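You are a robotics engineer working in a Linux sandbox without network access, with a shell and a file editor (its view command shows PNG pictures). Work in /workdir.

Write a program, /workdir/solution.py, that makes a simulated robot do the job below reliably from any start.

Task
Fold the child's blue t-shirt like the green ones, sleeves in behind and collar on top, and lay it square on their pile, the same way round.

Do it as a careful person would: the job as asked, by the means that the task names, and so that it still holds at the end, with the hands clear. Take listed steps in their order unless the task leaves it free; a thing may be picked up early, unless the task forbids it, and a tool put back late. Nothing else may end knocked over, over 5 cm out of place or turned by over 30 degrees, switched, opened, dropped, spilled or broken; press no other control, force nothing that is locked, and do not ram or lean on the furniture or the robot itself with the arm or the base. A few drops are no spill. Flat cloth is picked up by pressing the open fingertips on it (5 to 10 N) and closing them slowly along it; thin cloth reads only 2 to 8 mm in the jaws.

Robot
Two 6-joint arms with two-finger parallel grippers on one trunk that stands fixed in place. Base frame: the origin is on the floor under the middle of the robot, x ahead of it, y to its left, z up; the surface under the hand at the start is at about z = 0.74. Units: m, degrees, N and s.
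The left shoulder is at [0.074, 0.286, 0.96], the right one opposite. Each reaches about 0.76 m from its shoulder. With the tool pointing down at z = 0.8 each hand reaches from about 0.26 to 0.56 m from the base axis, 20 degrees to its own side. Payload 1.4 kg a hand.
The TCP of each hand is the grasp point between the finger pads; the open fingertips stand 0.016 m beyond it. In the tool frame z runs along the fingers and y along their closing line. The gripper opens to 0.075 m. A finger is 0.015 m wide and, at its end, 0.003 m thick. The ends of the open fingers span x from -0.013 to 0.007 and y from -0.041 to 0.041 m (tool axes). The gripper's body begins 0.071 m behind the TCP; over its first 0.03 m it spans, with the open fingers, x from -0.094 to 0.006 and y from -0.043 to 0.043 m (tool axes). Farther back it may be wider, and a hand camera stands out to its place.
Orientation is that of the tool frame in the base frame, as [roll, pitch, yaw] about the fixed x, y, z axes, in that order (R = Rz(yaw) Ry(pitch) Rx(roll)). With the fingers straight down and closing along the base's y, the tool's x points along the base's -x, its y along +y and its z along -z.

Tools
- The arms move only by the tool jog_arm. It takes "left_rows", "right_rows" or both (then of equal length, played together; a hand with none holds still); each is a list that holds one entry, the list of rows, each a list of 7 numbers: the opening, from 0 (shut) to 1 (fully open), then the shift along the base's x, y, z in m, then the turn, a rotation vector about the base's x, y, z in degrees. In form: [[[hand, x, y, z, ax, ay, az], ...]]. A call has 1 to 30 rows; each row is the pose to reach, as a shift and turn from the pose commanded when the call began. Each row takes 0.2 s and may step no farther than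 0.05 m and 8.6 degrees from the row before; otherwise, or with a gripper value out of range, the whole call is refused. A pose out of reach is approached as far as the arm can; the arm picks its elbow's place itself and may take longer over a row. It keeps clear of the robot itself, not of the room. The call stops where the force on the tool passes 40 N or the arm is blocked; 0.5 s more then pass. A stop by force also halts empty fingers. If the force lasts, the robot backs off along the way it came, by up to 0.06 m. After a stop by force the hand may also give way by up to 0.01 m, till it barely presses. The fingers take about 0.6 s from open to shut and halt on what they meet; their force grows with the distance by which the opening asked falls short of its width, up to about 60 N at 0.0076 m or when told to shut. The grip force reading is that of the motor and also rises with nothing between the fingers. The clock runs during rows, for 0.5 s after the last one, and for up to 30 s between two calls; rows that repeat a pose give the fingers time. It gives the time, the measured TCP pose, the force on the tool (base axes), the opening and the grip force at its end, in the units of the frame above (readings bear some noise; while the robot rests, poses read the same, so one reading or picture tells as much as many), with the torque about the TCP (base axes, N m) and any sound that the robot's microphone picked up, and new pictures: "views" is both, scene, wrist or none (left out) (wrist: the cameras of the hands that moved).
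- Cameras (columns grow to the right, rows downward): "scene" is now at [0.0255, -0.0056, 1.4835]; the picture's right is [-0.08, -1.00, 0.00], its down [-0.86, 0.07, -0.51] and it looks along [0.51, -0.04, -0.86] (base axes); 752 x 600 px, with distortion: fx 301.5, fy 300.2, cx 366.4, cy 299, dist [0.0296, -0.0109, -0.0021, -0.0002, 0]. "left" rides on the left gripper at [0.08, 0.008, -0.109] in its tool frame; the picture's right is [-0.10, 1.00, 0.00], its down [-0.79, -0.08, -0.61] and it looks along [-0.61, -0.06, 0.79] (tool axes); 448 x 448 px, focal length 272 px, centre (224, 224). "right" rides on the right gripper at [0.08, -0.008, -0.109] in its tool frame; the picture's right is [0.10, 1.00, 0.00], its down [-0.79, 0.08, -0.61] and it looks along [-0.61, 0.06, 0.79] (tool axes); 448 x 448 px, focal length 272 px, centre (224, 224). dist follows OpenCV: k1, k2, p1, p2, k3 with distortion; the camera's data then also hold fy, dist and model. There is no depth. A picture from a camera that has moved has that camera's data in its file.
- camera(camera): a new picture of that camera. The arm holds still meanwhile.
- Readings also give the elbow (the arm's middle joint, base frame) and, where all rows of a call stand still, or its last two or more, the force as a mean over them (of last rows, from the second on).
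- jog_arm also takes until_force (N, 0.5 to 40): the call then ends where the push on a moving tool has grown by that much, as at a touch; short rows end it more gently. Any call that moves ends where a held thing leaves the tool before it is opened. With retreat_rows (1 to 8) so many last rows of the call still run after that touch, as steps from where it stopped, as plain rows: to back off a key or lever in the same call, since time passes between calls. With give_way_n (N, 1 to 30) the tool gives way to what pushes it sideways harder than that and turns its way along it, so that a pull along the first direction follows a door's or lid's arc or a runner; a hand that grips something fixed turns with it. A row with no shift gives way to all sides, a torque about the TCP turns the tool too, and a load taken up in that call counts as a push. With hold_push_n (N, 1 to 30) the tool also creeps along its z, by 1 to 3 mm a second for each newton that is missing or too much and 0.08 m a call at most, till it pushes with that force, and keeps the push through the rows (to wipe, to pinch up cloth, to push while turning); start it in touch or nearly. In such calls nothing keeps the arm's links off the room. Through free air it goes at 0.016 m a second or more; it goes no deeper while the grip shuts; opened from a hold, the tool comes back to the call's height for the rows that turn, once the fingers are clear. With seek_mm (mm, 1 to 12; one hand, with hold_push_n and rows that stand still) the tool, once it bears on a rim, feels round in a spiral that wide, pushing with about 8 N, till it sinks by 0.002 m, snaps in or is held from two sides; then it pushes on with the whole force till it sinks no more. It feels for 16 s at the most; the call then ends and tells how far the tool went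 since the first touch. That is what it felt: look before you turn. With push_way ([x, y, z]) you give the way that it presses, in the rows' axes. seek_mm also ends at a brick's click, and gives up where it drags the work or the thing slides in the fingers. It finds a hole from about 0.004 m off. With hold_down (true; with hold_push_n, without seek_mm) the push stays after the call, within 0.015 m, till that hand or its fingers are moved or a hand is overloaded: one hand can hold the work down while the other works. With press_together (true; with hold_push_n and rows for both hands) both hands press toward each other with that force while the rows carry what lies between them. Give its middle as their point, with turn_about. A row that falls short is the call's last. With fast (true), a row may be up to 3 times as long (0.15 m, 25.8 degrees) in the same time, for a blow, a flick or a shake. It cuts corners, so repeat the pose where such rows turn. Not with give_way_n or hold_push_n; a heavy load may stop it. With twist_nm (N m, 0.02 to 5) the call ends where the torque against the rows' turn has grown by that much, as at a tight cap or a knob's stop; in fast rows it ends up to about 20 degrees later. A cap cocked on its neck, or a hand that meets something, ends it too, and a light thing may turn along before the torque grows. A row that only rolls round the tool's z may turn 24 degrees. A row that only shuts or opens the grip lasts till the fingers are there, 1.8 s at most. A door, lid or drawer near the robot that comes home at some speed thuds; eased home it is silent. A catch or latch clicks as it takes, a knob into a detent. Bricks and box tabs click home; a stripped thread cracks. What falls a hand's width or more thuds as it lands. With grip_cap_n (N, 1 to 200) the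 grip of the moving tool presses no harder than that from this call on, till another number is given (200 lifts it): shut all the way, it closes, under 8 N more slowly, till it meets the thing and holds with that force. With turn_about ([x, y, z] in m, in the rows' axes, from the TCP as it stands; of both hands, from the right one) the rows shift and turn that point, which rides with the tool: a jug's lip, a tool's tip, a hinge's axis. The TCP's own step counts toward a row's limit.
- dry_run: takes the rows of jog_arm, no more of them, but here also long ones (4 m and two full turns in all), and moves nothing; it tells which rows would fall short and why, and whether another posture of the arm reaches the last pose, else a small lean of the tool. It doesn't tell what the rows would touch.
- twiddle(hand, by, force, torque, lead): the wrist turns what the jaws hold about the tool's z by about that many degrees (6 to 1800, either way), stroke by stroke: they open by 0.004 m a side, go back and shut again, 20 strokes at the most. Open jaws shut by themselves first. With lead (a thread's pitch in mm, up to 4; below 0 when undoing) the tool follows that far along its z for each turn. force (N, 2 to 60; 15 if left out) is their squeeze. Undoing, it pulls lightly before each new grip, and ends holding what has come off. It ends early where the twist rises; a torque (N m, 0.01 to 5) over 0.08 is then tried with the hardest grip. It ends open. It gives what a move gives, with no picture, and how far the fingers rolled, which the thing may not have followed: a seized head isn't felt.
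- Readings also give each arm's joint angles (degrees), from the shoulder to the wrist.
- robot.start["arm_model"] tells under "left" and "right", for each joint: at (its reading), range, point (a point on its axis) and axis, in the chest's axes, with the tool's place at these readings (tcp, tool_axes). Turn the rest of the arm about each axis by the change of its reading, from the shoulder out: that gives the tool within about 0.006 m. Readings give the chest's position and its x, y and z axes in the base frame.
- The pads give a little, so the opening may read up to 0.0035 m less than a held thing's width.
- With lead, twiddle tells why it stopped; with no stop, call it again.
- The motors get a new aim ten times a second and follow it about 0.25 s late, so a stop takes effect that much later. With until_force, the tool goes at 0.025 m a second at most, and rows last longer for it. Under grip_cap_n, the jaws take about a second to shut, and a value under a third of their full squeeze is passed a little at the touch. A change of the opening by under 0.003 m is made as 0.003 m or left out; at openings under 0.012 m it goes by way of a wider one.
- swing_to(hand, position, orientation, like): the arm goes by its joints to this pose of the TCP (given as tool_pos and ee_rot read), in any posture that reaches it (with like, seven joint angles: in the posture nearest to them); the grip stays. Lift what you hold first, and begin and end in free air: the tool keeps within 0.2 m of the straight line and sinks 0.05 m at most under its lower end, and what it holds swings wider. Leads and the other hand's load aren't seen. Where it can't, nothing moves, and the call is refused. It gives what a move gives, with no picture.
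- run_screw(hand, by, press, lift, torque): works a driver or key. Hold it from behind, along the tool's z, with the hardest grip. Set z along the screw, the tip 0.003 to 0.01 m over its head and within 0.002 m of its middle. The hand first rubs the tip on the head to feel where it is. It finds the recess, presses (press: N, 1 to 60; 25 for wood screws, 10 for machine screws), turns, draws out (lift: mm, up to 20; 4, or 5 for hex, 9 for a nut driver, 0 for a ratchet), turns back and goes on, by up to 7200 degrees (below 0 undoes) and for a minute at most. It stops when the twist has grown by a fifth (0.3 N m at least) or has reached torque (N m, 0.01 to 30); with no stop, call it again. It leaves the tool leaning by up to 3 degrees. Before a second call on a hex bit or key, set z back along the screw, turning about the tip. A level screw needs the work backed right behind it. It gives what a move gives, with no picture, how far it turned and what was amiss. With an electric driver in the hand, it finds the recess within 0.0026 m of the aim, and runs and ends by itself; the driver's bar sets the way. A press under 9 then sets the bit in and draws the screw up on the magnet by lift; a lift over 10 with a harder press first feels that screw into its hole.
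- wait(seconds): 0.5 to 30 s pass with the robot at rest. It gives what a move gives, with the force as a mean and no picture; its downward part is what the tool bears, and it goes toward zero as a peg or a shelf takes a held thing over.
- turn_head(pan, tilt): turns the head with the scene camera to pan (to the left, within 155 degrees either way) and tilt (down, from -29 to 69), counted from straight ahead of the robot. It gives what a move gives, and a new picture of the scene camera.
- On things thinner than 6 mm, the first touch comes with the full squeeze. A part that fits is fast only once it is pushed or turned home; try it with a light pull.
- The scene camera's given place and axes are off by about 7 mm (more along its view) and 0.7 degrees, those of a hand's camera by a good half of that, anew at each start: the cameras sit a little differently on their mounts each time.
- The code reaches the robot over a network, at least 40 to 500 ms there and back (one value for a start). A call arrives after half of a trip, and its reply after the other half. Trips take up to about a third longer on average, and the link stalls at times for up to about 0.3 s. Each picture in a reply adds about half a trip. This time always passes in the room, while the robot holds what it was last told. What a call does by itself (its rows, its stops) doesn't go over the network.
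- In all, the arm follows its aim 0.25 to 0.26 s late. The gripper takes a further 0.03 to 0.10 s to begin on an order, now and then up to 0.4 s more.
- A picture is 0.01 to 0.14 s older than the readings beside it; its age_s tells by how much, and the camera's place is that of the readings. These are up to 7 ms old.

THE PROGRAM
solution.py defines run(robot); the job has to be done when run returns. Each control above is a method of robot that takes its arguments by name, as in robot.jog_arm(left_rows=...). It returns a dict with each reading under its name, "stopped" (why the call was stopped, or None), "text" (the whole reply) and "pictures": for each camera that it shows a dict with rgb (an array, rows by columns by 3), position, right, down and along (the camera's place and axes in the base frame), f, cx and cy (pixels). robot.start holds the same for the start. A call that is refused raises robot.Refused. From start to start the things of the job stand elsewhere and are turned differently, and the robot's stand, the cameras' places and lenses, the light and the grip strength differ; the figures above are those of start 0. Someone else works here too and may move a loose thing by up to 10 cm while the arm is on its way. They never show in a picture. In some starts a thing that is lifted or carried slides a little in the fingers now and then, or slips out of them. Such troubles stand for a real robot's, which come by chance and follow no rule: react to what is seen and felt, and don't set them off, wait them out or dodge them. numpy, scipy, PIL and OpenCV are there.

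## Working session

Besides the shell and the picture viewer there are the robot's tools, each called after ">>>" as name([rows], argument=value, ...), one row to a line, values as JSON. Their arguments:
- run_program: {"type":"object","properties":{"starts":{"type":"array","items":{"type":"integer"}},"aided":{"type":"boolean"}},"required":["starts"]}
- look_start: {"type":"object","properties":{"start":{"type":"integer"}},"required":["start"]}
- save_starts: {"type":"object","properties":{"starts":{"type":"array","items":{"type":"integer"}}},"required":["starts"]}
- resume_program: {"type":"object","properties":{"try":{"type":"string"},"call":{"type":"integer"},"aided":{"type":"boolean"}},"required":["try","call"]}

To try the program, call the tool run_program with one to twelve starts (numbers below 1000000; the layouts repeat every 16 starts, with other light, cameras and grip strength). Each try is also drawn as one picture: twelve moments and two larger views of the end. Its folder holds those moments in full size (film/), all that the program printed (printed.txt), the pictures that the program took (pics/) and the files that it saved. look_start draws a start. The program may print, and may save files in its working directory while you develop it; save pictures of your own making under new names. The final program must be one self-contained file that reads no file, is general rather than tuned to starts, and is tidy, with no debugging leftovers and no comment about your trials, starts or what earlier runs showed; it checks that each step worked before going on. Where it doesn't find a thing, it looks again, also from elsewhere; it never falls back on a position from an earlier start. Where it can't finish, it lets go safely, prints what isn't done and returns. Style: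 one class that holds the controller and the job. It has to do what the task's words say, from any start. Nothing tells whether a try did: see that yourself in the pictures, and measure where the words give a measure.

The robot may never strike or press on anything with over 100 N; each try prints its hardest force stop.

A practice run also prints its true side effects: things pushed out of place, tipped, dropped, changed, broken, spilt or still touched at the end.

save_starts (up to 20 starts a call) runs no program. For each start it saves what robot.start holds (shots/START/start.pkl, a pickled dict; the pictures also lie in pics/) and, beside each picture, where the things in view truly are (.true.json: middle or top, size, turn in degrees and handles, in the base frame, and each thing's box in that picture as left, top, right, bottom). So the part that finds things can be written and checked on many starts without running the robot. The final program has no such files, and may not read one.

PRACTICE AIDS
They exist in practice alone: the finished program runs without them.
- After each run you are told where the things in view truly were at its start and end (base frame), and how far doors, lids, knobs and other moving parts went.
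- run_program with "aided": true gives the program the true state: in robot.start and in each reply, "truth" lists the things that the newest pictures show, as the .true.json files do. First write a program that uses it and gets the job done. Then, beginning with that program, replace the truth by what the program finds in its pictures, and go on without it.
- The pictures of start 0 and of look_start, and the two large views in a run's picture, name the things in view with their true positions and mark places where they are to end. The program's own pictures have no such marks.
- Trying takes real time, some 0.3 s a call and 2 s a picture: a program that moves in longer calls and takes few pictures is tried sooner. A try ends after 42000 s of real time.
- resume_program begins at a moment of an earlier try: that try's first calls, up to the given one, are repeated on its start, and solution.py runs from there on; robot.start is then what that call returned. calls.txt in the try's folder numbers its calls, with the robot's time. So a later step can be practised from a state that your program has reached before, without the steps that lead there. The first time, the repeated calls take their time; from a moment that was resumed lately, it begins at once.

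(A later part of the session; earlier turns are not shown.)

```bash
cd /workdir && cat src/c_sight.py src/d_fit.py
```

```text
    # ---------------------------------------------------------------- seeing

    @staticmethod
    def corrected(cam, error):
        twist = Rotation.from_rotvec(error[3:]).as_matrix()
        return dict(cam, position=cam["position"] + error[:3],
                    **{axis: twist @ cam[axis] for axis in ("right", "down", "along")})

    def look(self):
        return self.corrected(self.robot.camera(camera="scene")["pictures"]["scene"], self.camera_error)

    @staticmethod
    def channels(cam):
        return np.moveaxis(cv2.GaussianBlur(cam["rgb"].astype(np.float32), (0, 0), 0.7), 2, 0)

    def blue(self, cam):
        r, g, b = self.channels(cam)
        return (b - r > 0.12 * (b + r) + 3) & (b > g)

    def green(self, cam):
        r, g, b = self.channels(cam)
        mask = (g - r > 0.07 * (g + r) + 2) & (g - b > 0.07 * (g + b) + 2)
        return cv2.morphologyEx(mask.astype(np.uint8), cv2.MORPH_OPEN, np.ones((3, 3), np.uint8)) > 0

    @staticmethod
    def contour(mask):
        """The border of the largest patch in pixels, or None."""
        found, _ = cv2.findContours(mask.astype(np.uint8), cv2.RETR_EXTERNAL, cv2.CHAIN_APPROX_NONE)
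        largest = max(found, key=cv2.contourArea, default=None)
        return largest[:, 0] if largest is not None and cv2.contourArea(largest) > 300 else None

    def outline(self, cam, z=TABLE + 0.005):
        border = self.contour(self.blue(cam))
        return None if border is None else on_plane(cam, border, z)

    @staticmethod
    def top_view(cam, centre, heading, size, z, cell=0.002):
        """The picture as seen from above, with the heading up; size is (length, width)."""
        along, across = np.meshgrid(*(np.arange(s / 2, -s / 2, -cell) for s in size), indexing="ij")
        ground = centre + along[..., None] * unit(heading) + across[..., None] * unit(heading + 90)
        pixels = project(cam, np.dstack([ground, np.full(along.shape, z)])).astype(np.float32)
        return cv2.remap(np.ascontiguousarray(cam["rgb"]), pixels[..., 0], pixels[..., 1],
                         cv2.INTER_CUBIC).astype(np.float32)

    @staticmethod
    def rectangle(points):
        """Centre, heading of the long side, length and width of the rectangle that most points lie on."""
        centre, size, heading = cv2.minAreaRect(points.astype(np.float32))

        def misfit(x):
            local = np.abs((points - x[:2]) @ np.c_[unit(x[2]), unit(x[2] + 90)])
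            return (local - x[3:] / 2).max(axis=1)

        x = least_squares(misfit, [*centre, heading, *size], loss="cauchy", f_scale=0.003,
                          x_scale=[0.01, 0.01, 3, 0.01, 0.01]).x
        if x[3] < x[4]:
            x[2:] = x[2] + 90, x[4], x[3]
        return x[:2], wrap(x[2], 180), x[3], x[4]

    @staticmethod
    def extent(points, heading):
        """Centre, length and width of the box round the points, with half a pixel added on every side."""
        axes = np.c_[unit(heading), unit(heading + 90)]
        low, high = (points @ axes).min(axis=0), (points @ axes).max(axis=0)
        return axes @ (low + high) / 2, *(high - low + 0.004)

    def find_table(self, cam, inside):
        """The table's near edge as (inward heading, distance from the origin), or None.

        It is the straight step from dark to light that lies nearest to the point inside.
        """
        cell, steps = 0.005, []
        for heading in np.arange(-70, 70.1, 1.0):
            view = self.top_view(cam, inside - unit(heading) * 0.26, heading, (0.4, 0.8), TABLE, cell)
            level = np.log(view.mean(axis=2) + 10)
            step = np.clip(level[:-3] - level[3:], -0.25, 0.25).mean(axis=1)
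            steps += [(step[k], heading, 0.06 + (k + 1.5) * cell) for k in np.flatnonzero(step > 0.13)]
        if not steps:
            return None
        nearest = min(gap for _, _, gap in steps)
        _, heading, gap = max(step for step in steps if step[2] < nearest + 0.02)
        return heading, inside @ unit(heading) - gap

    def find_pile(self, cam):
        """Centre, collar heading, length and width of the top green shirt, or None."""
        border = self.contour(self.green(cam))
        if border is None:
            return None
        mask = cv2.fillPoly(np.zeros(cam["rgb"].shape[:2], np.uint8), [border], 1) > 0
        shade = self.channels(cam)[1]
        face = (mask & (shade > 0.72 * np.median(shade[mask]))).astype(np.uint8)
        border = self.contour(cv2.morphologyEx(face, cv2.MORPH_OPEN, np.ones((5, 5), np.uint8)))
        if border is None:
            return None
        rim = on_plane(cam, border, PILE_TOP - 0.016)
        heading = self.rectangle(rim)[1]
        centre, length, width = self.extent(rim, heading)
        view = self.top_view(cam, centre, heading, (length - 0.05, 0.11), PILE_TOP - 0.01)[..., 1]
        detail = np.abs(cv2.GaussianBlur(view, (0, 0), 1.5) - cv2.GaussianBlur(view, (0, 0), 5))
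        if detail[-25:].mean() > detail[:25].mean():
            heading = wrap(heading + 180)
        return Pile(centre + 0.008 * unit(heading), heading, length, width)

    def survey(self):
        """Looks with the hands at rest; gives the shirt's outline."""
        self.rest(*HANDS)
        self.cam = self.look()
        return self.outline(self.cam)

    def has_moved(self, colour):
        """Whether the colour now shows where it did not at the last survey."""
        before = cv2.dilate(colour(self.cam).astype(np.uint8), np.ones((9, 9), np.uint8))
        return np.count_nonzero(colour(self.look()) & (before == 0)) > 250

    def shows_print(self, cam):
        """Whether there is a light picture within the blue."""
        blue = self.blue(cam)
        border = self.contour(blue)
        if border is None:
            return False
        inner = cv2.erode(cv2.fillPoly(np.zeros(blue.shape, np.uint8), [border], 1), np.ones((5, 5), np.uint8)) > 0
        red = self.channels(cam)[0]
        return np.count_nonzero(inner & ~blue & (red > 1.8 * np.median(red[blue]))) > 40

    def find_fingertips(self, cam, empty, tip, frame):
        """The pixel of the shut fingertips near where they are expected, from pictures with and without them."""
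        expected = project(cam, tip)
        way = expected - project(cam, tip - 0.04 * frame[:, 2])
        way /= norm(way)
        grid = np.stack(np.meshgrid(*(c + np.arange(-22, 22.1, 0.25) for c in expected)), -1).astype(np.float32)
        ratio = cam["rgb"].max(axis=2).astype(np.float32) / np.maximum(empty["rgb"].max(axis=2), 1)
        shade = cv2.remap(ratio, grid[..., 0], grid[..., 1], cv2.INTER_LINEAR)
        dark, light = np.percentile(shade, [2, 70])
        count, labels = cv2.connectedComponents((shade < (dark + light) / 2).astype(np.uint8))
        if count < 2 or dark > 0.6 * light:
            return None
        shank = norm(grid - expected + 12 * way) < 12
        pixels = grid[labels == max(range(1, count), key=lambda k: np.count_nonzero(shank & (labels == k)))]
        return pixels[pixels @ way > (pixels @ way).max() - 1.5].mean(axis=0)

    def calibrate(self):
        """Shows the fingertips to the scene camera, and fits its mounting error and each hand's offset."""
        empty, seen = self.cam, []
        plain = (empty["rgb"].max(axis=2) > 100) & ~self.blue(empty) & ~self.green(empty)
        plain = cv2.erode(plain.astype(np.uint8), np.ones((25, 25), np.uint8))
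        for hand in HANDS:
            places = [at(ARM_BASE[hand] + r * unit(a * SIDE[hand]), 0.84)
                      for r in (0.28, 0.36, 0.44) for a in range(-60, 31, 10)]
            places = [p for p in places if p[0] > 0.27 and plain[tuple(
                np.clip(project(empty, p)[::-1].astype(int), 0, np.subtract(plain.shape, 1)))]]
            for x, y in ((0.5, 0.3), (0.45, 0.1), (0.3, 0.05)):
                if not places:
                    break
                place = min(places, key=lambda p: norm(p[:2] - [x, y * SIDE[hand]]))
                places = [p for p in places if norm(p - place) > 0.08]
                frame = tool(self.azimuth(hand, place))
                self.move({hand: [(place + 0.05 * UP, frame, 0.0), (place, frame, None, 3)]})
                edge = self.tip(hand) + 0.01 * self.frame(hand)[:, 0]
                pixel = self.find_fingertips(self.look(), empty, edge, self.frame(hand))
                if pixel is not None:
                    seen.append((HANDS.index(hand), edge, pixel))
            self.rest(hand)

        def misfit(x):
            cam, offsets = self.corrected(empty, x[:6]), x[6:].reshape(2, 3)
            return np.concatenate([(project(cam, edge + offsets[k]) - pixel) / 1.2 for k, edge, pixel in seen]
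                                  + [x / ([0.007] * 3 + [0.01] * 3 + [0.003, 0.003, 0.002] * 2)])

        x = least_squares(misfit, np.zeros(12), loss="soft_l1", f_scale=2, x_scale=0.01).x
        self.camera_error = x[:6]
        for hand, offset in zip(HANDS, x[6:].reshape(2, 3) * [1, 1, 0]):
            self.tip_offset[hand] = offset
            self.aim[hand] = (self.aim[hand][0] + offset, self.aim[hand][1])

    # ---------------------------------------------------------------- reading the shirt's outline

    @staticmethod
    def resample(outline, count):
        ring = np.r_[outline, outline[:1]]
        walked = np.r_[0, np.cumsum(norm(np.diff(ring, axis=0)))]
        marks = np.linspace(0, walked[-1], count, endpoint=False)
        return np.c_[np.interp(marks, walked, ring[:, 0]), np.interp(marks, walked, ring[:, 1])]

    @staticmethod
    def distance_field(polygon, cell=0.004, reach=0.6):
        """A function that tells how far points (complex numbers) lie outside the polygon; negative inside."""
        origin, size = polygon.mean(axis=0) - reach, int(2 * reach / cell)
        corners = np.round((polygon - origin) / cell * 16).astype(np.int32)
        mask = cv2.fillPoly(np.zeros((size, size), np.uint8), [corners], 1, shift=4)
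        field = (cv2.distanceTransform(1 - mask, cv2.DIST_L2, 5) - cv2.distanceTransform(mask, cv2.DIST_L2, 5)
                 + mask) * np.float32(cell)
        shift = np.complex64(complex(*(origin - cell / 2)))

        def distance(points):
            index = (points - shift) * np.float32(1 / cell)
            return field[np.clip(index.imag, 0, size - 1).astype(np.int32),
                         np.clip(index.real, 0, size - 1).astype(np.int32)]
        return distance

    def explain(self, outline, folds):
        """Ways in which the pattern, folded so many times, could give the outline: costs and landmarks, best first.

        A guess holds the pattern's place, turn and shrinking, and each fold's direction and offset from the hull.
        """
        middle = outline.mean(axis=0)
        rim = (self.resample(outline - middle, 60) @ [1, 1j]).astype(np.complex64)
        in_pattern, in_outline = self.distance_field(PATTERN), self.distance_field(outline - middle)
        marks = (PATTERN @ [1, 1j]).astype(np.complex64)
        directions = np.exp(1j * np.radians(np.arange(360)))
        support = (((outline - middle) @ [1, 1j])[:, None] / directions).real.max(axis=0).astype(np.float32)

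        def judge(x):
            place, spin = x[:, :1] + 1j * x[:, 1:2], np.exp(1j * x[:, 2:3])
            long, wide = 1 - np.abs(x[:, 3:4]), 1 - np.abs(x[:, 4:5])
            lines = [(np.exp(1j * x[:, k:k + 1]), x[:, k + 1:k + 2] + support[
                np.round(np.degrees(x[:, k:k + 1])).astype(int) % 360]) for k in range(5, 5 + 2 * folds, 2)]

            def outside(points, lines):
                if not lines:
                    local = (points - place) * spin.conj()
                    return in_pattern(local.real / long + 1j * (local.imag / wide))
                normal, offset = lines[-1]
                beyond = (points * normal.conj()).real - offset
                return np.maximum(beyond, np.minimum(outside(points, lines[:-1]),
                                                     outside(points - 2 * beyond * normal, lines[:-1])))

            found = place + spin * (marks.real * long + 1j * (marks.imag * wide))
            for normal, offset in lines:
                found = found - 2 * np.maximum((found * normal.conj()).real - offset, 0) * normal
            cost = (np.log1p((outside(rim, lines) / 0.008) ** 2).mean(axis=1)
                    + 0.3 * np.log1p((np.maximum(in_outline(found), 0) / 0.01) ** 2).mean(axis=1)
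                    + 0.1 * ((x[:, 3] / 0.08) ** 2 + (x[:, 4] / 0.14) ** 2) + FOLD_COST * folds)
            return cost, found

        random = np.random.default_rng(0)
        count = (1500, 6000, 14000, 14000)[folds]
        hull = cv2.convexHull(outline.astype(np.float32))[:, 0] @ [1, 1j]
        sides = np.roll(hull, -1) - hull
        x = np.zeros((count, 5 + 2 * folds), np.float32)
        x[:, :2] = random.normal(0, 0.06 if folds else 0.02, (count, 2))
        x[:, 2] = random.uniform(0, 2 * np.pi, count)
        x[:, 5::2] = random.choice(np.angle(sides / 1j), (count, folds), p=np.abs(sides) / np.abs(sides).sum())
        spread = np.array([0.02, 0.02, 0.12, 0.03, 0.04] + [0.08, 0.005] * folds, np.float32)
        cost = judge(x)[0]
        for keep, rounds, size in ((count // 4, 8, 1.2), (count // 12, 25, 0.8), (200, 60, 0.5), (60, 120, 0.2)):
            best = np.argsort(cost)[:keep]
            x, cost = x[best], cost[best]
            for _ in range(rounds):
                step = random.standard_normal(x.shape, np.float32) * (random.random(x.shape) < 0.5)
                trial = x + step * spread * np.float32(size)
                new = judge(trial)[0]
                x[new < cost], cost = trial[new < cost], np.minimum(new, cost)
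        cost, found = judge(x[np.argsort(cost)])
        return cost, np.dstack([found.real, found.imag]) + middle

    def guesses(self, outline):
        """Weights and landmarks of the likely ways in which the shirt lies, best first."""
        cost, marks = (np.concatenate(part) for part in zip(*(self.explain(outline, folds) for folds in range(4))))
        best = np.argsort(cost)[:80]
        weights = np.exp((cost.min() - cost[best]) / 0.05)
        return weights / weights.sum(), marks[best]

    def corners(self, outline):
        """The outline's outward corners, each with the bearing in which it points."""
        ring = self.resample(outline, int(cv2.arcLength(outline.astype(np.float32), True) / 0.004))
        behind, ahead = np.roll(ring, 7, axis=0), np.roll(ring, -7, axis=0)
        chord, bulge = ahead - behind, ring - (ahead + behind) / 2
        outward = np.c_[chord[:, 1], -chord[:, 0]] * np.sign(cv2.contourArea(ring.astype(np.float32), True))
        height = (bulge * outward).sum(axis=1) / np.maximum(norm(chord), 1e-6)
        found = []
        for k in np.argsort(-height):
            if height[k] > 0.005 and all(norm(ring[k] - p) > 0.035 for p, _ in found):
                found.append((ring[k], bearing(outward[k])))
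        return found

    def holds_to_try(self, outline):
        """Pairs of corners to hang the shirt from, best first, each with the chance that it is the hem."""
        worth = np.zeros((len(PATTERN), len(PATTERN)))
        for first, second, value in ((HEM, NECK + SLEEVE + CUFF, 0.2), (NECK, SLEEVE + CUFF, 0.3),
                                     ([1, 2], [4, 7, 8], 0.5), ([7, 8], [5], 0.5), ([4], [5], 1.0)):
            worth[np.ix_(first, second)] = worth[np.ix_(second, first)] = value
        weights, marks = self.guesses(outline)
        weights = weights * np.clip((cv2.contourArea(outline.astype(np.float32)) - 0.035) / 0.03, 0, 1)
        corners, pairs = self.corners(outline), []
        there = [np.exp(-(norm(marks - p) / 0.045) ** 2) for p, _ in corners]
        for (a, at_a), (b, at_b) in itertools.combinations(zip(corners, there), 2):
            span = norm(a[0] - b[0])
            both = at_a[:, :, None] * at_b[:, None, :]
            hem = weights @ np.maximum(both[:, 4, 5], both[:, 5, 4])
            value = weights @ (both * worth).max(axis=(1, 2)) + 0.5 * span + self.random.normal(0, 0.01)
            again = len(self.released) == 2 and all(min(norm(p - q) for q in self.released) < 0.05 for p, _ in (a, b))
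            if span > 0.09:
                pairs.append((value - 0.25 * (again and hem < 0.5), hem, (a, b)))
        return [pair[1:] for pair in sorted(pairs, key=lambda pair: -pair[0])]
```

```bash
cd /workdir && cat src/e_spread.py src/g_pile.py src/h_job.py
```

```text
    # ---------------------------------------------------------------- spreading the shirt out

    def spot(self, along, across=0.0):
        """A place on the table, counted from where the collar of the flat shirt belongs."""
        return self.origin + along * unit(self.heading) + across * unit(self.heading + 90)

    def room(self, p):
        """How far a place lies inside the table's near edge."""
        return p @ unit(self.table[0]) - self.table[1]

    def both(self, stages, splay=45, lean=0):
        """Ways for two hands from (middle, height, bearing from right to left, gap) for each stage.

        With no splay the hands head toward each other; it turns them away from the robot.
        """
        ways = {hand: [] for hand in HANDS}
        for (middle, z, line, gap), hand in itertools.product(stages, HANDS):
            tip = at(middle + SIDE[hand] * gap / 2 * unit(line), z)
            own = self.azimuth(hand, tip)
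            heading = own + np.clip(wrap(line - 90 - SIDE[hand] * (90 - splay) - own), -105, 105)
            ways[hand].append((tip, self.leant(hand, tip, tool(heading, lean))))
        return ways

    def plan_hold(self, left, right):
        """Pinching poses at two corners, the way from there up to the hang, and its gap; or None."""
        places = {hand: p - 0.011 * unit(outward) for hand, (p, outward) in zip(HANDS, (left, right))}
        across = self.heading + 90
        line = across + wrap(bearing(places["left"] - places["right"]) - across)
        if abs(line - across) > 115 or min(self.room(p) for p in places.values()) < 0.012:
            return None
        options = [self.grips(hand, places[hand], outward, line - 90 - SIDE[hand] * 70)
                   for hand, (_, outward) in zip(HANDS, (left, right))]
        start, gap = (places["left"] + places["right"]) / 2, max(norm(places["left"] - places["right"]), 0.16)
        lift = self.both([(start + (self.spot(0.12) - start) * share, z, line + (across - line) * share, gap)
                          for share, z in ((0.4, 0.92), (0.8, 1.05), (1, HANG))])
        tries = 0
        for pair in sorted(itertools.product(*options), key=lambda pair: pair[0][0] + pair[1][0]):
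            poses = {hand: pose for hand, (_, pose) in zip(HANDS, pair)}
            if self.clearance(poses) < 0.01:
                continue
            up = {hand: [(tip + 0.06 * UP, frame)] + lift[hand] for hand, (tip, frame) in poses.items()}
            if self.is_free({hand: self.way_to(hand, *poses[hand], 0.5) + up[hand] for hand in HANDS}):
                return poses, up, gap
            tries += 1
            if tries == 5:
                break
        return None

    def tighten(self, stage, gap, step, limit, splay=45):
        """Moves the hands apart till the cloth holds them back; gives the gap at which it is just taut."""
        while gap < limit:
            gap += step
            if not self.move(self.both([(*stage, gap)], splay)) or not all(map(self.holds, HANDS)):
                return None
            measured = norm(self.tip("left")[:2] - self.tip("right")[:2])
            if gap - measured > 0.006:
                return measured - 0.35 * (gap - measured) - 0.006
        return gap

    def put_down(self):
        """Lays whatever the hands still hold on the middle of the table and lets go."""
        idle = [hand for hand in HANDS if not self.holds(hand) or self.opening[hand] > 0]
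        busy = [hand for hand in HANDS if hand not in idle]
        if idle:
            self.move({hand: [(self.aim[hand][0] + 0.01 * UP, self.aim[hand][1], 0.5, 3)] for hand in idle})
            self.rest(*idle)
        if len(busy) == 2:
            gap = max(0.16, norm(self.tip("left") - self.tip("right")) - 0.03)
            if min(self.tip(hand)[2] for hand in HANDS) > 0.85:
                self.move(self.both([(self.spot(0.33), TABLE + 0.03, self.heading + 90, gap)]))
        elif busy and self.tip(busy[0])[2] > 0.85:
            hand = busy[0]
            stages = [at(self.spot(0.15, -0.05 * SIDE[hand]), 1.1), at(self.spot(0.22, 0.22 * SIDE[hand]), TABLE + 0.03)]
            self.move({hand: [(tip, tool(self.azimuth(hand, tip))) for tip in stages]})
        if busy:
            self.let_go({hand: np.zeros(2) for hand in busy}, 0.5)

    def hang(self, poses, up, gap):
        """Hangs the shirt taut between the hands; gives their gap, or None with the hands empty."""
        stage = (self.spot(0.12), HANG, self.heading + 90)
        if self.pinch(poses) and self.move(up) and (gap := self.tighten(stage, gap - 0.01, 0.035, 0.54)):
            return gap
        self.put_down()
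        return None

    def lay_away(self, gap, end):
        """Lowers the hanging shirt near the table's edge and draws it out, so that its near side ends on top."""
        across, start = self.heading + 90, (0.21 - self.origin[0]) / unit(self.heading)[0]
        stages = [(start, HANG), (start, 1.13), (start + 0.35 * (end - start), 0.99), (end - 0.14, 0.855),
                  (end - 0.035, 0.78), (end, TABLE + 0.018)]
        if not self.move(self.both([(self.spot(along), z, across, gap) for along, z in stages]), 0.04):
            self.put_down()
            return False
        self.let_go({hand: 0.028 * unit(self.heading + 50 * SIDE[hand]) for hand in HANDS})
        return True

    def lay_turned(self, gap):
        """Lays the shirt down a quarter turn round, so that the hands can change over."""
        stages = [(self.spot(0.15, 0.08), 1.12, self.heading + 50), (self.spot(0.17, 0.2), 1.04, self.heading + 15),
                  (self.spot(0.19, 0.1), 0.88, self.heading + 5), (self.spot(0.2, -0.06), TABLE + 0.022, self.heading)]
        if not self.move(self.both([(*stage, gap) for stage in stages], 70), 0.04):
            self.put_down()
            return False
        self.let_go({hand: 0.025 * unit(self.heading + 45 * SIDE[hand] - 90) for hand in HANDS})
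        return True

    def drag_in(self, outline):
        """Draws the shirt by one hand to where both can reach it."""
        corners = self.corners(outline)
        for k, hand in itertools.product(self.random.permutation(len(corners)), self.random.permutation(HANDS)):
            p, outward = corners[k]
            p = p - 0.02 * unit(outward)
            for _, pose in self.grips(hand, p, outward, self.azimuth(hand, p))[:1]:
                up = {hand: [(pose[0] + 0.06 * UP, pose[1]), (at(self.spot(0.15), 1.1), tool(-40 * SIDE[hand]))]}
                if self.room(p) > 0.012 and self.is_free({hand: self.way_to(hand, *pose, 0.6) + up[hand]}):
                    if self.pinch({hand: pose}, 0.6):
                        self.move(up)
                    return self.put_down()
        return None

    def turn_over(self, outline, changing):
        """Hangs the shirt from its best two corners and lays it down again.

        Gives "laid" when it was laid from its hem with the back up, "turned" when the hands have to change over.
        """
        if changing:
            corners = self.corners(outline)
            holds = [(1.0, [min(corners, key=lambda corner: norm(corner[0] - p)) for p in self.released[::-1]])]
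        else:
            holds = [(hem, sorted(pair, key=lambda corner: -corner[0] @ unit(self.heading + 90))[::way])
                     for hem, pair in self.holds_to_try(outline)[:8] for way in (1, -1)]
        for hem, pair in holds:
            if plan := self.plan_hold(*pair):
                break
        else:
            return None if changing else self.drag_in(outline)
        if not (gap := self.hang(*plan)):
            return None
        if hem < 0.3 or not 0.22 < gap < 0.33:
            self.lay_away(gap, 0.37)
        elif self.shows_print(self.look()):
            return "turned" if self.lay_turned(gap) else None
        elif self.lay_away(gap, (0.7 - self.origin[0]) / unit(self.heading)[0]):
            return "laid"
        return None

    # ---------------------------------------------------------------- the pile

    def slide_pile(self, goals, thickness=0.0):
        """Rests the open fingertips on the pile and slides it through the goals, (centre, heading) each."""
        stages = [self.pile[:2]] + goals
        hand = min(HANDS, key=lambda hand: max(norm(centre - ARM_BASE[hand]) for centre, _ in stages))
        offset = np.mean([wrap(self.azimuth(hand, centre) - heading) for centre, heading in stages])
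        tips = [at(centre, PILE_TOP - 0.012) for centre, _ in stages]
        way = [(tip, self.leant(hand, tip, tool(heading + offset), 4, heading + offset))
               for tip, (_, heading) in zip(tips, stages)]
        top, frame = at(tips[0], PILE_TOP + thickness), way[0][1]
        done = (self.move({hand: self.way_to(hand, top, frame, 1.0)})
                and not self.has_moved(self.blue if thickness else self.green)
                and self.move({hand: [(top + 0.003 * UP, frame), (*way[0], None, 2)] + way[1:]}, 0.02))
        self.rest(hand)
        return done

    # ---------------------------------------------------------------- the job

    def prepare(self):
        self.rest(*HANDS)
        self.reading = self.robot.turn_head(pan=0, tilt=58)
        self.survey()
        self.calibrate()
        outline = self.survey()
        self.table = self.find_table(self.cam, outline.mean(axis=0))
        self.origin = np.array([max(0.25, self.table[1] - 0.015), 0.02])
        self.home = self.pile = self.find_pile(self.cam)
        reach = self.pile.centre[1] + 0.0945 * abs(unit(self.pile.heading)[0]) + 0.1145 * abs(unit(self.pile.heading)[1])
        if reach > self.origin[1] - 0.27:
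            self.slide_pile([(self.pile.centre + [0, self.origin[1] - 0.3 - reach], self.pile.heading)])
```

```bash
cd /workdir && cat dev/devtools.py dev/sh.py dev/viz.py && tail -12 solution.py
```

```text
import time, pickle, sys
np.set_printoptions(precision=3,suppress=True,linewidth=160)
def print(*a,**k):
    with open('log.txt','a') as f: f.write(' '.join(map(str,a))+'\n')
class Tap:
    """logs calls, keeps pictures and state"""
    def __init__(s,robot): s.r=robot; s.start=robot.start; s.Refused=robot.Refused; s.n=0; s.t0=time.time(); s.job=None; s.tag=''
    def who(s):
        f=sys._getframe(2); names=[]
        while f and len(names)<2:
            if f.f_code.co_name not in('move','<dictcomp>','look','photo'): names.append(f.f_code.co_name)
            f=f.f_back
        return names
    def jog_arm(s,**k):
        rep=s.r.jog_arm(**k); j=s.job; j.reading=rep
        o=f"{'<'.join(s.who())} t={rep['t']:.1f} w={time.time()-s.t0:.0f}"+(f" STOP={rep['stopped']}" if rep['stopped'] else '')
        for h in HANDS:
            if h+'_rows' in k: o+=f" |{h[0]} {j.tip(h)} e{np.round(1000*(j.tip(h)-j.aim[h][0])).astype(int)} F{np.round(rep[h+'_force']).astype(int)} w{rep[h+'_gripper_width']*1000:.1f}"
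        print(o)
        for l in rep['text'].split('\n'):
            if not l.startswith(('t:','left_','right_','chest','head pan','left joints','right joints','truth','stopped')): print('     >',l[:200])
        s.dump(rep['t']); return rep
    def dump(s,t):
        d={k:(tuple(v) if isinstance(v,Pile) else v) for k,v in vars(s.job).items() if k not in('robot','reading','cam','background') and not callable(v)}
        with open('state.pkl','ab') as f: pickle.dump((t,d),f)
    def camera(s,camera):
        rep=s.r.camera(camera=camera); j=s.job; s.n+=1; c=rep['pictures'][camera]
        if s.who()[0] in('calibrate',): return rep
        if camera=='scene' and hasattr(j,'corrected'): c=j.corrected(c,j.camera_error)
        tr=rep.get('truth',[]); tr=tr['things'] if isinstance(tr,dict) else tr
        pickle.dump(dict(c,truth=tr,tips={h:j.tip(h) for h in HANDS},Rs={h:j.frame(h) for h in HANDS},open=dict(j.opening),table=j.table,pile=j.pile and tuple(j.pile),origin=j.origin),open(f'p{s.n:03d}_{camera}_{s.tag or s.who()[0]}.pkl','wb')); s.tag=''
        s.truth=tr
        for t in tr:
            if 'blue' in t['name']: s.K=np.array(t['own_corners']+[t['neck']]); s.blue=t; print(f'   pic{s.n} truth',s.K.tolist(),t['lies_open'],t['top_z'])
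        s.dump(j.reading['t']); return rep
    def __getattr__(s,k): return getattr(s.r,k)
def begin(robot,cls):
    tap=Tap(robot); j=tap.job=cls(tap)
    if 'STATE' in globals(): vars(j).update(pickle.loads(bytes.fromhex(STATE)))
    for k in('pile','home'):
        if getattr(j,k): setattr(j,k,Pile(*getattr(j,k)))
    return j
def snap(j,tag,cam='scene'):
    j.robot.tag=tag; c=j.robot.camera(cam)['pictures'][cam]
    return j.corrected(c,j.camera_error) if cam=='scene' else c
def check(j,ways,tag=''):
    rows=j.rows(ways); print('   check',tag,len(rows),'clear',round(min(j.clearance(r) for r in rows),3),'slack',[round(min(j.slack(h,*r[h][:2]) for r in rows)) for h in ways])
import sys,glob,os; sys.path.insert(0,'/workdir/dev'); import viz
R=sorted(glob.glob('/workdir/runs/*'))[-1]
print(''.join(l[:150].rstrip()+'\n' for l in open(R+'/log.txt') if 'truth' not in l or len(sys.argv)>6))
n,size,x,y,w=map(int,sys.argv[1:6])
viz.sheet([viz.show(f,'raw',size,(x,y,w)) for f in sorted(glob.glob(R+'/p*.pkl'))],n,'/workdir/tmp/r.png')
import numpy as np, cv2, pickle, json
def project(cam,P):
    d=np.asarray(P,float)-cam['position']
    z=d@np.array(cam['along']); x=d@np.array(cam['right'])/z; y=d@np.array(cam['down'])/z
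    if 'dist' in cam:
        k1,k2,p1,p2,k3=cam['dist']; r2=np.minimum(x*x+y*y,4); g=1+k1*r2+k2*r2**2+k3*r2**3
        x,y=x*g+2*p1*x*y+p2*(r2+2*x*x),y*g+p1*(r2+2*y*y)+2*p2*x*y
    return np.stack([cam['cx']+cam['f']*x,cam['cy']+cam.get('fy',cam['f'])*y],-1)
def top(cam,z=0.742,res=0.002,xr=(-0.1,1.0),yr=(-0.9,0.8)):
    X,Y=np.meshgrid(np.arange(xr[1],xr[0],-res),np.arange(yr[1],yr[0],-res),indexing='ij')
    uv=project(cam,np.stack([X,Y,np.full_like(X,z)],-1)).astype(np.float32)
    return cv2.remap(np.ascontiguousarray(cam['rgb']),uv[...,0],uv[...,1],cv2.INTER_CUBIC), (lambda p:(int(round((yr[1]-p[1])/res)),int(round((xr[1]-p[0])/res))))
def load(png):
    c=json.load(open(png[:-4]+'.json')); c['rgb']=cv2.imread(png)[...,::-1]; return c
def sheet(ims,n,path):
    h=max(i.shape[0] for i in ims); w=max(i.shape[1] for i in ims)
    W=np.zeros((h*((len(ims)+n-1)//n),w*n,3),np.uint8)
    for k,i in enumerate(ims): W[k//n*h:k//n*h+i.shape[0],k%n*w:k%n*w+i.shape[1]]=i
    cv2.imwrite(path,W[...,::-1])
COL=[(255,0,0),(255,140,0),(0,200,0),(0,255,255),(255,0,255)]
def keys(c):
    for t in c.get('truth',[]):
        if 'blue' in t['name']: return np.array(t['own_corners']+[t['neck']])
    return []
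def show(f,mode='raw',size=400,crop=None):
    c=pickle.load(open(f,'rb')); K=keys(c)
    if mode=='top':
        im,px=top(c,res=0.75/size,xr=(0.15,0.9),yr=(-0.35,0.4) if crop is None else crop); im=im.copy()
        for k,col in zip(K,COL): cv2.circle(im,px(k),3,col,-1)
    else:
        im=np.ascontiguousarray(c['rgb']); o=np.zeros(2)
        if 'dist' in c:
            x0,y0,w=crop or (176,40,400); im=im[y0:y0+w,x0:x0+w]; o=np.array([x0,y0])
        k_=size/im.shape[0]; im=cv2.resize(im,None,fx=k_,fy=k_,interpolation=cv2.INTER_CUBIC)
        for k,col in zip(K,COL): cv2.circle(im,tuple(((project(c,k)-o)*k_).astype(int).tolist()),3,col,-1)
        for h,t in c.get('tips',{}).items(): cv2.drawMarker(im,tuple(np.clip((project(c,t)-o)*k_,-1e4,1e4).astype(int).tolist()),(255,255,0),0,8)
    cv2.putText(im,f.split('/')[-2][-7:]+' '+f.split('/')[-1][:-4],(3,12),0,.42,(255,0,0),1)
    return im
if __name__=='__main__':
    import sys,glob
    n=int(sys.argv[1]); size=int(sys.argv[2]); ims=[]
    for a in sys.argv[3:]:
        mode='raw'
        if a.startswith('top:'): mode='top'; a=a[4:]
        for f in sorted(glob.glob(a)): ims.append(show(f,mode,size))
    sheet(ims,n,'/workdir/tmp/r.png')
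def check(j,ways,tag=''):
    rows=j.rows(ways); print('   check',tag,len(rows),'clear',round(min(j.clearance(r) for r in rows),3),'slack',[round(min(j.slack(h,*r[h][:2]) for r in rows)) for h in ways])
def run(robot):
    j=begin(robot,ShirtFolder); j.prepare(); print('table',j.table,'pile',j.pile,'cal',j.camera_error*1000,j.tip_offset)
    state=None; ph=j.plan_hold
    def plan_hold(a,b):
        r=ph(a,b); print('   plan',a[0],b[0],bool(r),[int(np.argmin(norm(j.robot.K[:,:2]-c[0]))) for c in (a,b)],[round(float(norm(j.robot.K[:,:2]-c[0]).min()),3) for c in (a,b)]); return r
    j.plan_hold=plan_hold
    for it in range(6):
        j.robot.tag=f'laid{it}'; O=j.survey()
        if state=='laid' or it==5: break
        state=j.turn_over(O,state=='turned'); print('ITER',it,state)
```

>>> run_program(starts=[16,18,19,20,22,23,24,25,26,27,28,29], aided=true)

```text
start 16: the program ran to its end; ended at 168 s after 67 calls; force stops 0; side effects: none; picture: runs/033_start16/film.png
truly, at the start (base frame, m): blue t-shirt middle [0.461, -0.023, 0.766], its own corners (two of the hem, then the upper outer ends) [[0.478, -0.031, 0.741], [0.449, 0.029, 0.741], [0.431, 0.067, 0.745], [0.52, -0.102, 0.741]], the middle of its top edge [0.471, 0.092, 0.741], 24% lying open; folded green t-shirt middle [0.497, -0.509, 0.771], turned -76.0 degrees; folded green t-shirt middle [0.496, -0.5, 0.75], turned -78.0 degrees
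truly, at the end (base frame, m): blue t-shirt middle [0.548, 0.044, 0.749], its own corners (two of the hem, then the upper outer ends) [[0.713, -0.118, 0.742], [0.439, -0.149, 0.741], [0.312, 0.124, 0.761], [0.706, 0.125, 0.757]], the middle of its top edge [0.523, 0.071, 0.756], 65% lying open; folded green t-shirt middle [0.497, -0.509, 0.771], turned -76.0 degrees; folded green t-shirt middle [0.496, -0.5, 0.75], turned -78.0 degrees

start 18: the program ran to its end; ended at 147 s after 54 calls; force stops 0; side effects: none; picture: runs/033_start18/film.png
truly, at the start (base frame, m): blue t-shirt middle [0.554, -0.13, 0.766], its own corners (two of the hem, then the upper outer ends) [[0.568, -0.143, 0.741], [0.559, -0.077, 0.741], [0.553, -0.035, 0.745], [0.586, -0.224, 0.741]], the middle of its top edge [0.599, -0.024, 0.741], 24% lying open; folded green t-shirt middle [0.497, -0.482, 0.771], turned -81.0 degrees; folded green t-shirt middle [0.497, -0.474, 0.75], turned -84.0 degrees
truly, at the end (base frame, m): blue t-shirt middle [0.522, 0.02, 0.745], its own corners (two of the hem, then the upper outer ends) [[0.727, 0.113, 0.754], [0.736, -0.114, 0.746], [0.396, -0.204, 0.743], [0.404, 0.16, 0.741]], the middle of its top edge [0.327, 0.04, 0.743], 88% lying open; folded green t-shirt middle [0.497, -0.482, 0.771], turned -81.0 degrees; folded green t-shirt middle [0.497, -0.474, 0.75], turned -84.0 degrees

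start 19: the program ran to its end; ended at 153 s after 61 calls; force stops 0; side effects: guest pile was pushed out of place; picture: runs/033_start19/film.png
truly, at the start (base frame, m): blue t-shirt middle [0.488, 0.094, 0.766], its own corners (two of the hem, then the upper outer ends) [[0.507, 0.095, 0.741], [0.452, 0.134, 0.741], [0.418, 0.158, 0.745], [0.579, 0.054, 0.741]], the middle of its top edge [0.441, 0.199, 0.741], 24% lying open; folded green t-shirt middle [0.537, -0.32, 0.771], turned -96.0 degrees; folded green t-shirt middle [0.536, -0.322, 0.75], turned -98.0 degrees
truly, at the end (base frame, m): blue t-shirt middle [0.512, 0.056, 0.749], its own corners (two of the hem, then the upper outer ends) [[0.362, -0.109, 0.76], [0.659, -0.131, 0.757], [0.59, 0.079, 0.741], [0.316, 0.134, 0.751]], the middle of its top edge [0.537, 0.179, 0.743], 69% lying open; folded green t-shirt middle [0.537, -0.377, 0.771], turned -96.0 degrees; folded green t-shirt middle [0.536, -0.378, 0.75], turned -98.0 degrees

start 20: the program ran to its end; ended at 137 s after 58 calls; force stops 0; side effects: guest pile was pushed out of place; picture: runs/033_start20/film.png
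truly, at the start (base frame, m): blue t-shirt middle [0.497, 0.095, 0.766], its own corners (two of the hem, then the upper outer ends) [[0.516, 0.095, 0.741], [0.462, 0.136, 0.741], [0.429, 0.161, 0.745], [0.586, 0.051, 0.741]], the middle of its top edge [0.453, 0.201, 0.741], 24% lying open; folded green t-shirt middle [0.49, -0.297, 0.771], turned -93.0 degrees; folded green t-shirt middle [0.488, -0.296, 0.75], turned -96.0 degrees
truly, at the end (base frame, m): blue t-shirt middle [0.494, 0.026, 0.745], its own corners (two of the hem, then the upper outer ends) [[0.725, 0.166, 0.751], [0.716, -0.107, 0.75], [0.376, -0.202, 0.745], [0.361, 0.185, 0.741]], the middle of its top edge [0.298, 0.025, 0.742], 88% lying open; folded green t-shirt middle [0.488, -0.366, 0.771], turned -93.0 degrees; folded green t-shirt middle [0.486, -0.366, 0.75], turned -96.0 degrees

start 22: the program ran to its end; ended at 162 s after 61 calls; force stops 0; side effects: none; picture: runs/033_start22/film.png
truly, at the start (base frame, m): blue t-shirt middle [0.497, -0.086, 0.766], its own corners (two of the hem, then the upper outer ends) [[0.516, -0.085, 0.741], [0.461, -0.046, 0.741], [0.427, -0.022, 0.745], [0.588, -0.126, 0.741]], the middle of its top edge [0.45, 0.019, 0.741], 24% lying open; folded green t-shirt middle [0.505, -0.413, 0.771], turned -108.0 degrees; folded green t-shirt middle [0.503, -0.409, 0.75], turned -110.0 degrees
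truly, at the end (base frame, m): blue t-shirt middle [0.548, 0.099, 0.753], its own corners (two of the hem, then the upper outer ends) [[0.441, -0.037, 0.744], [0.654, -0.085, 0.748], [0.593, 0.127, 0.741], [0.369, 0.168, 0.745]], the middle of its top edge [0.531, 0.214, 0.748], 56% lying open; folded green t-shirt middle [0.505, -0.413, 0.771], turned -108.0 degrees; folded green t-shirt middle [0.503, -0.409, 0.75], turned -110.0 degrees

start 23: the program ran to its end; ended at 180 s after 69 calls; force stops 0; side effects: none; picture: runs/033_start23/film.png
truly, at the start (base frame, m): blue t-shirt middle [0.445, -0.035, 0.766], its own corners (two of the hem, then the upper outer ends) [[0.462, -0.043, 0.741], [0.435, 0.018, 0.741], [0.417, 0.056, 0.745], [0.503, -0.115, 0.741]], the middle of its top edge [0.458, 0.079, 0.741], 24% lying open; folded green t-shirt middle [0.481, -0.357, 0.771], turned -86.0 degrees; folded green t-shirt middle [0.481, -0.351, 0.75], turned -89.0 degrees
truly, at the end (base frame, m): blue t-shirt middle [0.464, -0.006, 0.745], its own corners (two of the hem, then the upper outer ends) [[0.603, -0.178, 0.762], [0.471, -0.219, 0.742], [0.199, -0.007, 0.741], [0.646, 0.183, 0.752]], the middle of its top edge [0.385, 0.174, 0.742], 86% lying open; folded green t-shirt middle [0.48, -0.368, 0.771], turned -86.0 degrees; folded green t-shirt middle [0.481, -0.362, 0.75], turned -89.0 degrees

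start 24: the program ran to its end; ended at 177 s after 60 calls; force stops 0; side effects: none; picture: runs/033_start24/film.png
truly, at the start (base frame, m): blue t-shirt middle [0.513, -0.131, 0.766], its own corners (two of the hem, then the upper outer ends) [[0.531, -0.136, 0.741], [0.491, -0.083, 0.741], [0.465, -0.049, 0.745], [0.588, -0.196, 0.741]], the middle of its top edge [0.499, -0.017, 0.741], 24% lying open; folded green t-shirt middle [0.503, -0.494, 0.771], turned -92.0 degrees; folded green t-shirt middle [0.501, -0.493, 0.75], turned -94.0 degrees
truly, at the end (base frame, m): blue t-shirt middle [0.448, 0.034, 0.746], its own corners (two of the hem, then the upper outer ends) [[0.633, -0.12, 0.745], [0.396, -0.075, 0.741], [0.221, 0.086, 0.697], [0.632, 0.166, 0.759]], the middle of its top edge [0.414, 0.198, 0.742], 78% lying open; folded green t-shirt middle [0.503, -0.494, 0.771], turned -92.0 degrees; folded green t-shirt middle [0.501, -0.493, 0.75], turned -94.0 degrees

start 25: the program ran to its end; ended at 146 s after 57 calls; force stops 0; side effects: none; picture: runs/033_start25/film.png
truly, at the start (base frame, m): blue t-shirt middle [0.454, -0.022, 0.766], its own corners (two of the hem, then the upper outer ends) [[0.472, -0.027, 0.741], [0.432, 0.027, 0.741], [0.407, 0.06, 0.745], [0.527, -0.089, 0.741]], the middle of its top edge [0.442, 0.092, 0.741], 24% lying open; folded green t-shirt middle [0.462, -0.37, 0.771], turned -86.0 degrees; folded green t-shirt middle [0.462, -0.365, 0.75], turned -89.0 degrees
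truly, at the end (base frame, m): blue t-shirt middle [0.515, 0.034, 0.754], its own corners (two of the hem, then the upper outer ends) [[0.514, -0.182, 0.742], [0.42, -0.037, 0.762], [0.544, 0.205, 0.766], [0.361, -0.008, 0.741]], the middle of its top edge [0.557, 0.141, 0.741], 47% lying open; folded green t-shirt middle [0.462, -0.37, 0.771], turned -86.0 degrees; folded green t-shirt middle [0.462, -0.365, 0.75], turned -89.0 degrees

start 26: the program ran to its end; ended at 160 s after 66 calls; force stops 0; side effects: none; picture: runs/033_start26/film.png
truly, at the start (base frame, m): blue t-shirt middle [0.413, -0.151, 0.766], its own corners (two of the hem, then the upper outer ends) [[0.43, -0.157, 0.741], [0.395, -0.1, 0.741], [0.373, -0.065, 0.745], [0.48, -0.223, 0.741]], the middle of its top edge [0.41, -0.036, 0.741], 24% lying open; folded green t-shirt middle [0.451, -0.463, 0.771], turned -85.0 degrees; folded green t-shirt middle [0.451, -0.457, 0.75], turned -87.0 degrees
truly, at the end (base frame, m): blue t-shirt middle [0.545, 0.05, 0.746], its own corners (two of the hem, then the upper outer ends) [[0.344, -0.083, 0.742], [0.375, 0.208, 0.742], [0.614, 0.246, 0.76], [0.613, -0.199, 0.747]], the middle of its top edge [0.523, 0.042, 0.746], 69% lying open; folded green t-shirt middle [0.451, -0.463, 0.771], turned -85.0 degrees; folded green t-shirt middle [0.451, -0.457, 0.75], turned -87.0 degrees

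start 27: the program ran to its end; ended at 153 s after 62 calls; force stops 0; side effects: none; picture: runs/033_start27/film.png
truly, at the start (base frame, m): blue t-shirt middle [0.527, -0.16, 0.766], its own corners (two of the hem, then the upper outer ends) [[0.546, -0.164, 0.741], [0.504, -0.112, 0.741], [0.478, -0.079, 0.745], [0.603, -0.224, 0.741]], the middle of its top edge [0.511, -0.046, 0.741], 24% lying open; folded green t-shirt middle [0.421, -0.469, 0.771], turned -88.0 degrees; folded green t-shirt middle [0.419, -0.465, 0.75], turned -90.0 degrees
truly, at the end (base frame, m): blue t-shirt middle [0.447, 0.038, 0.744], its own corners (two of the hem, then the upper outer ends) [[0.62, -0.15, 0.745], [0.404, -0.161, 0.742], [0.209, 0.102, 0.705], [0.632, 0.171, 0.755]], the middle of its top edge [0.421, 0.219, 0.742], 85% lying open; folded green t-shirt middle [0.421, -0.469, 0.771], turned -88.0 degrees; folded green t-shirt middle [0.419, -0.465, 0.75], turned -90.0 degrees

start 28: the program ran to its end; ended at 172 s after 62 calls; force stops 0; side effects: none; picture: runs/033_start28/film.png
truly, at the start (base frame, m): blue t-shirt middle [0.433, -0.046, 0.766], its own corners (two of the hem, then the upper outer ends) [[0.452, -0.049, 0.741], [0.407, 0.0, 0.741], [0.378, 0.031, 0.745], [0.513, -0.105, 0.741]], the middle of its top edge [0.409, 0.066, 0.741], 24% lying open; folded green t-shirt middle [0.536, -0.441, 0.771], turned -117.0 degrees; folded green t-shirt middle [0.534, -0.432, 0.75], turned -120.0 degrees
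truly, at the end (base frame, m): blue t-shirt middle [0.469, 0.07, 0.752], its own corners (two of the hem, then the upper outer ends) [[0.58, -0.112, 0.76], [0.553, 0.136, 0.755], [0.478, 0.191, 0.741], [0.273, -0.05, 0.741]], the middle of its top edge [0.502, 0.035, 0.742], 51% lying open; folded green t-shirt middle [0.536, -0.441, 0.771], turned -117.0 degrees; folded green t-shirt middle [0.534, -0.432, 0.75], turned -120.0 degrees

start 29: the program ran to its end; ended at 199 s after 68 calls; force stops 0; side effects: guest pile was pushed out of place; picture: runs/033_start29/film.png
truly, at the start (base frame, m): blue t-shirt middle [0.436, 0.221, 0.766], its own corners (two of the hem, then the upper outer ends) [[0.451, 0.21, 0.741], [0.434, 0.275, 0.741], [0.423, 0.316, 0.745], [0.478, 0.132, 0.741]], the middle of its top edge [0.468, 0.332, 0.741], 24% lying open; folded green t-shirt middle [0.538, -0.224, 0.771], turned -66.0 degrees; folded green t-shirt middle [0.535, -0.222, 0.75], turned -69.0 degrees
truly, at the end (base frame, m): blue t-shirt middle [0.541, 0.048, 0.747], its own corners (two of the hem, then the upper outer ends) [[0.347, -0.092, 0.748], [0.377, 0.217, 0.744], [0.628, 0.259, 0.749], [0.616, -0.191, 0.741]], the middle of its top edge [0.511, 0.033, 0.746], 66% lying open; folded green t-shirt middle [0.541, -0.408, 0.771], turned -67.0 degrees; folded green t-shirt middle [0.538, -0.406, 0.75], turned -70.0 degrees
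```

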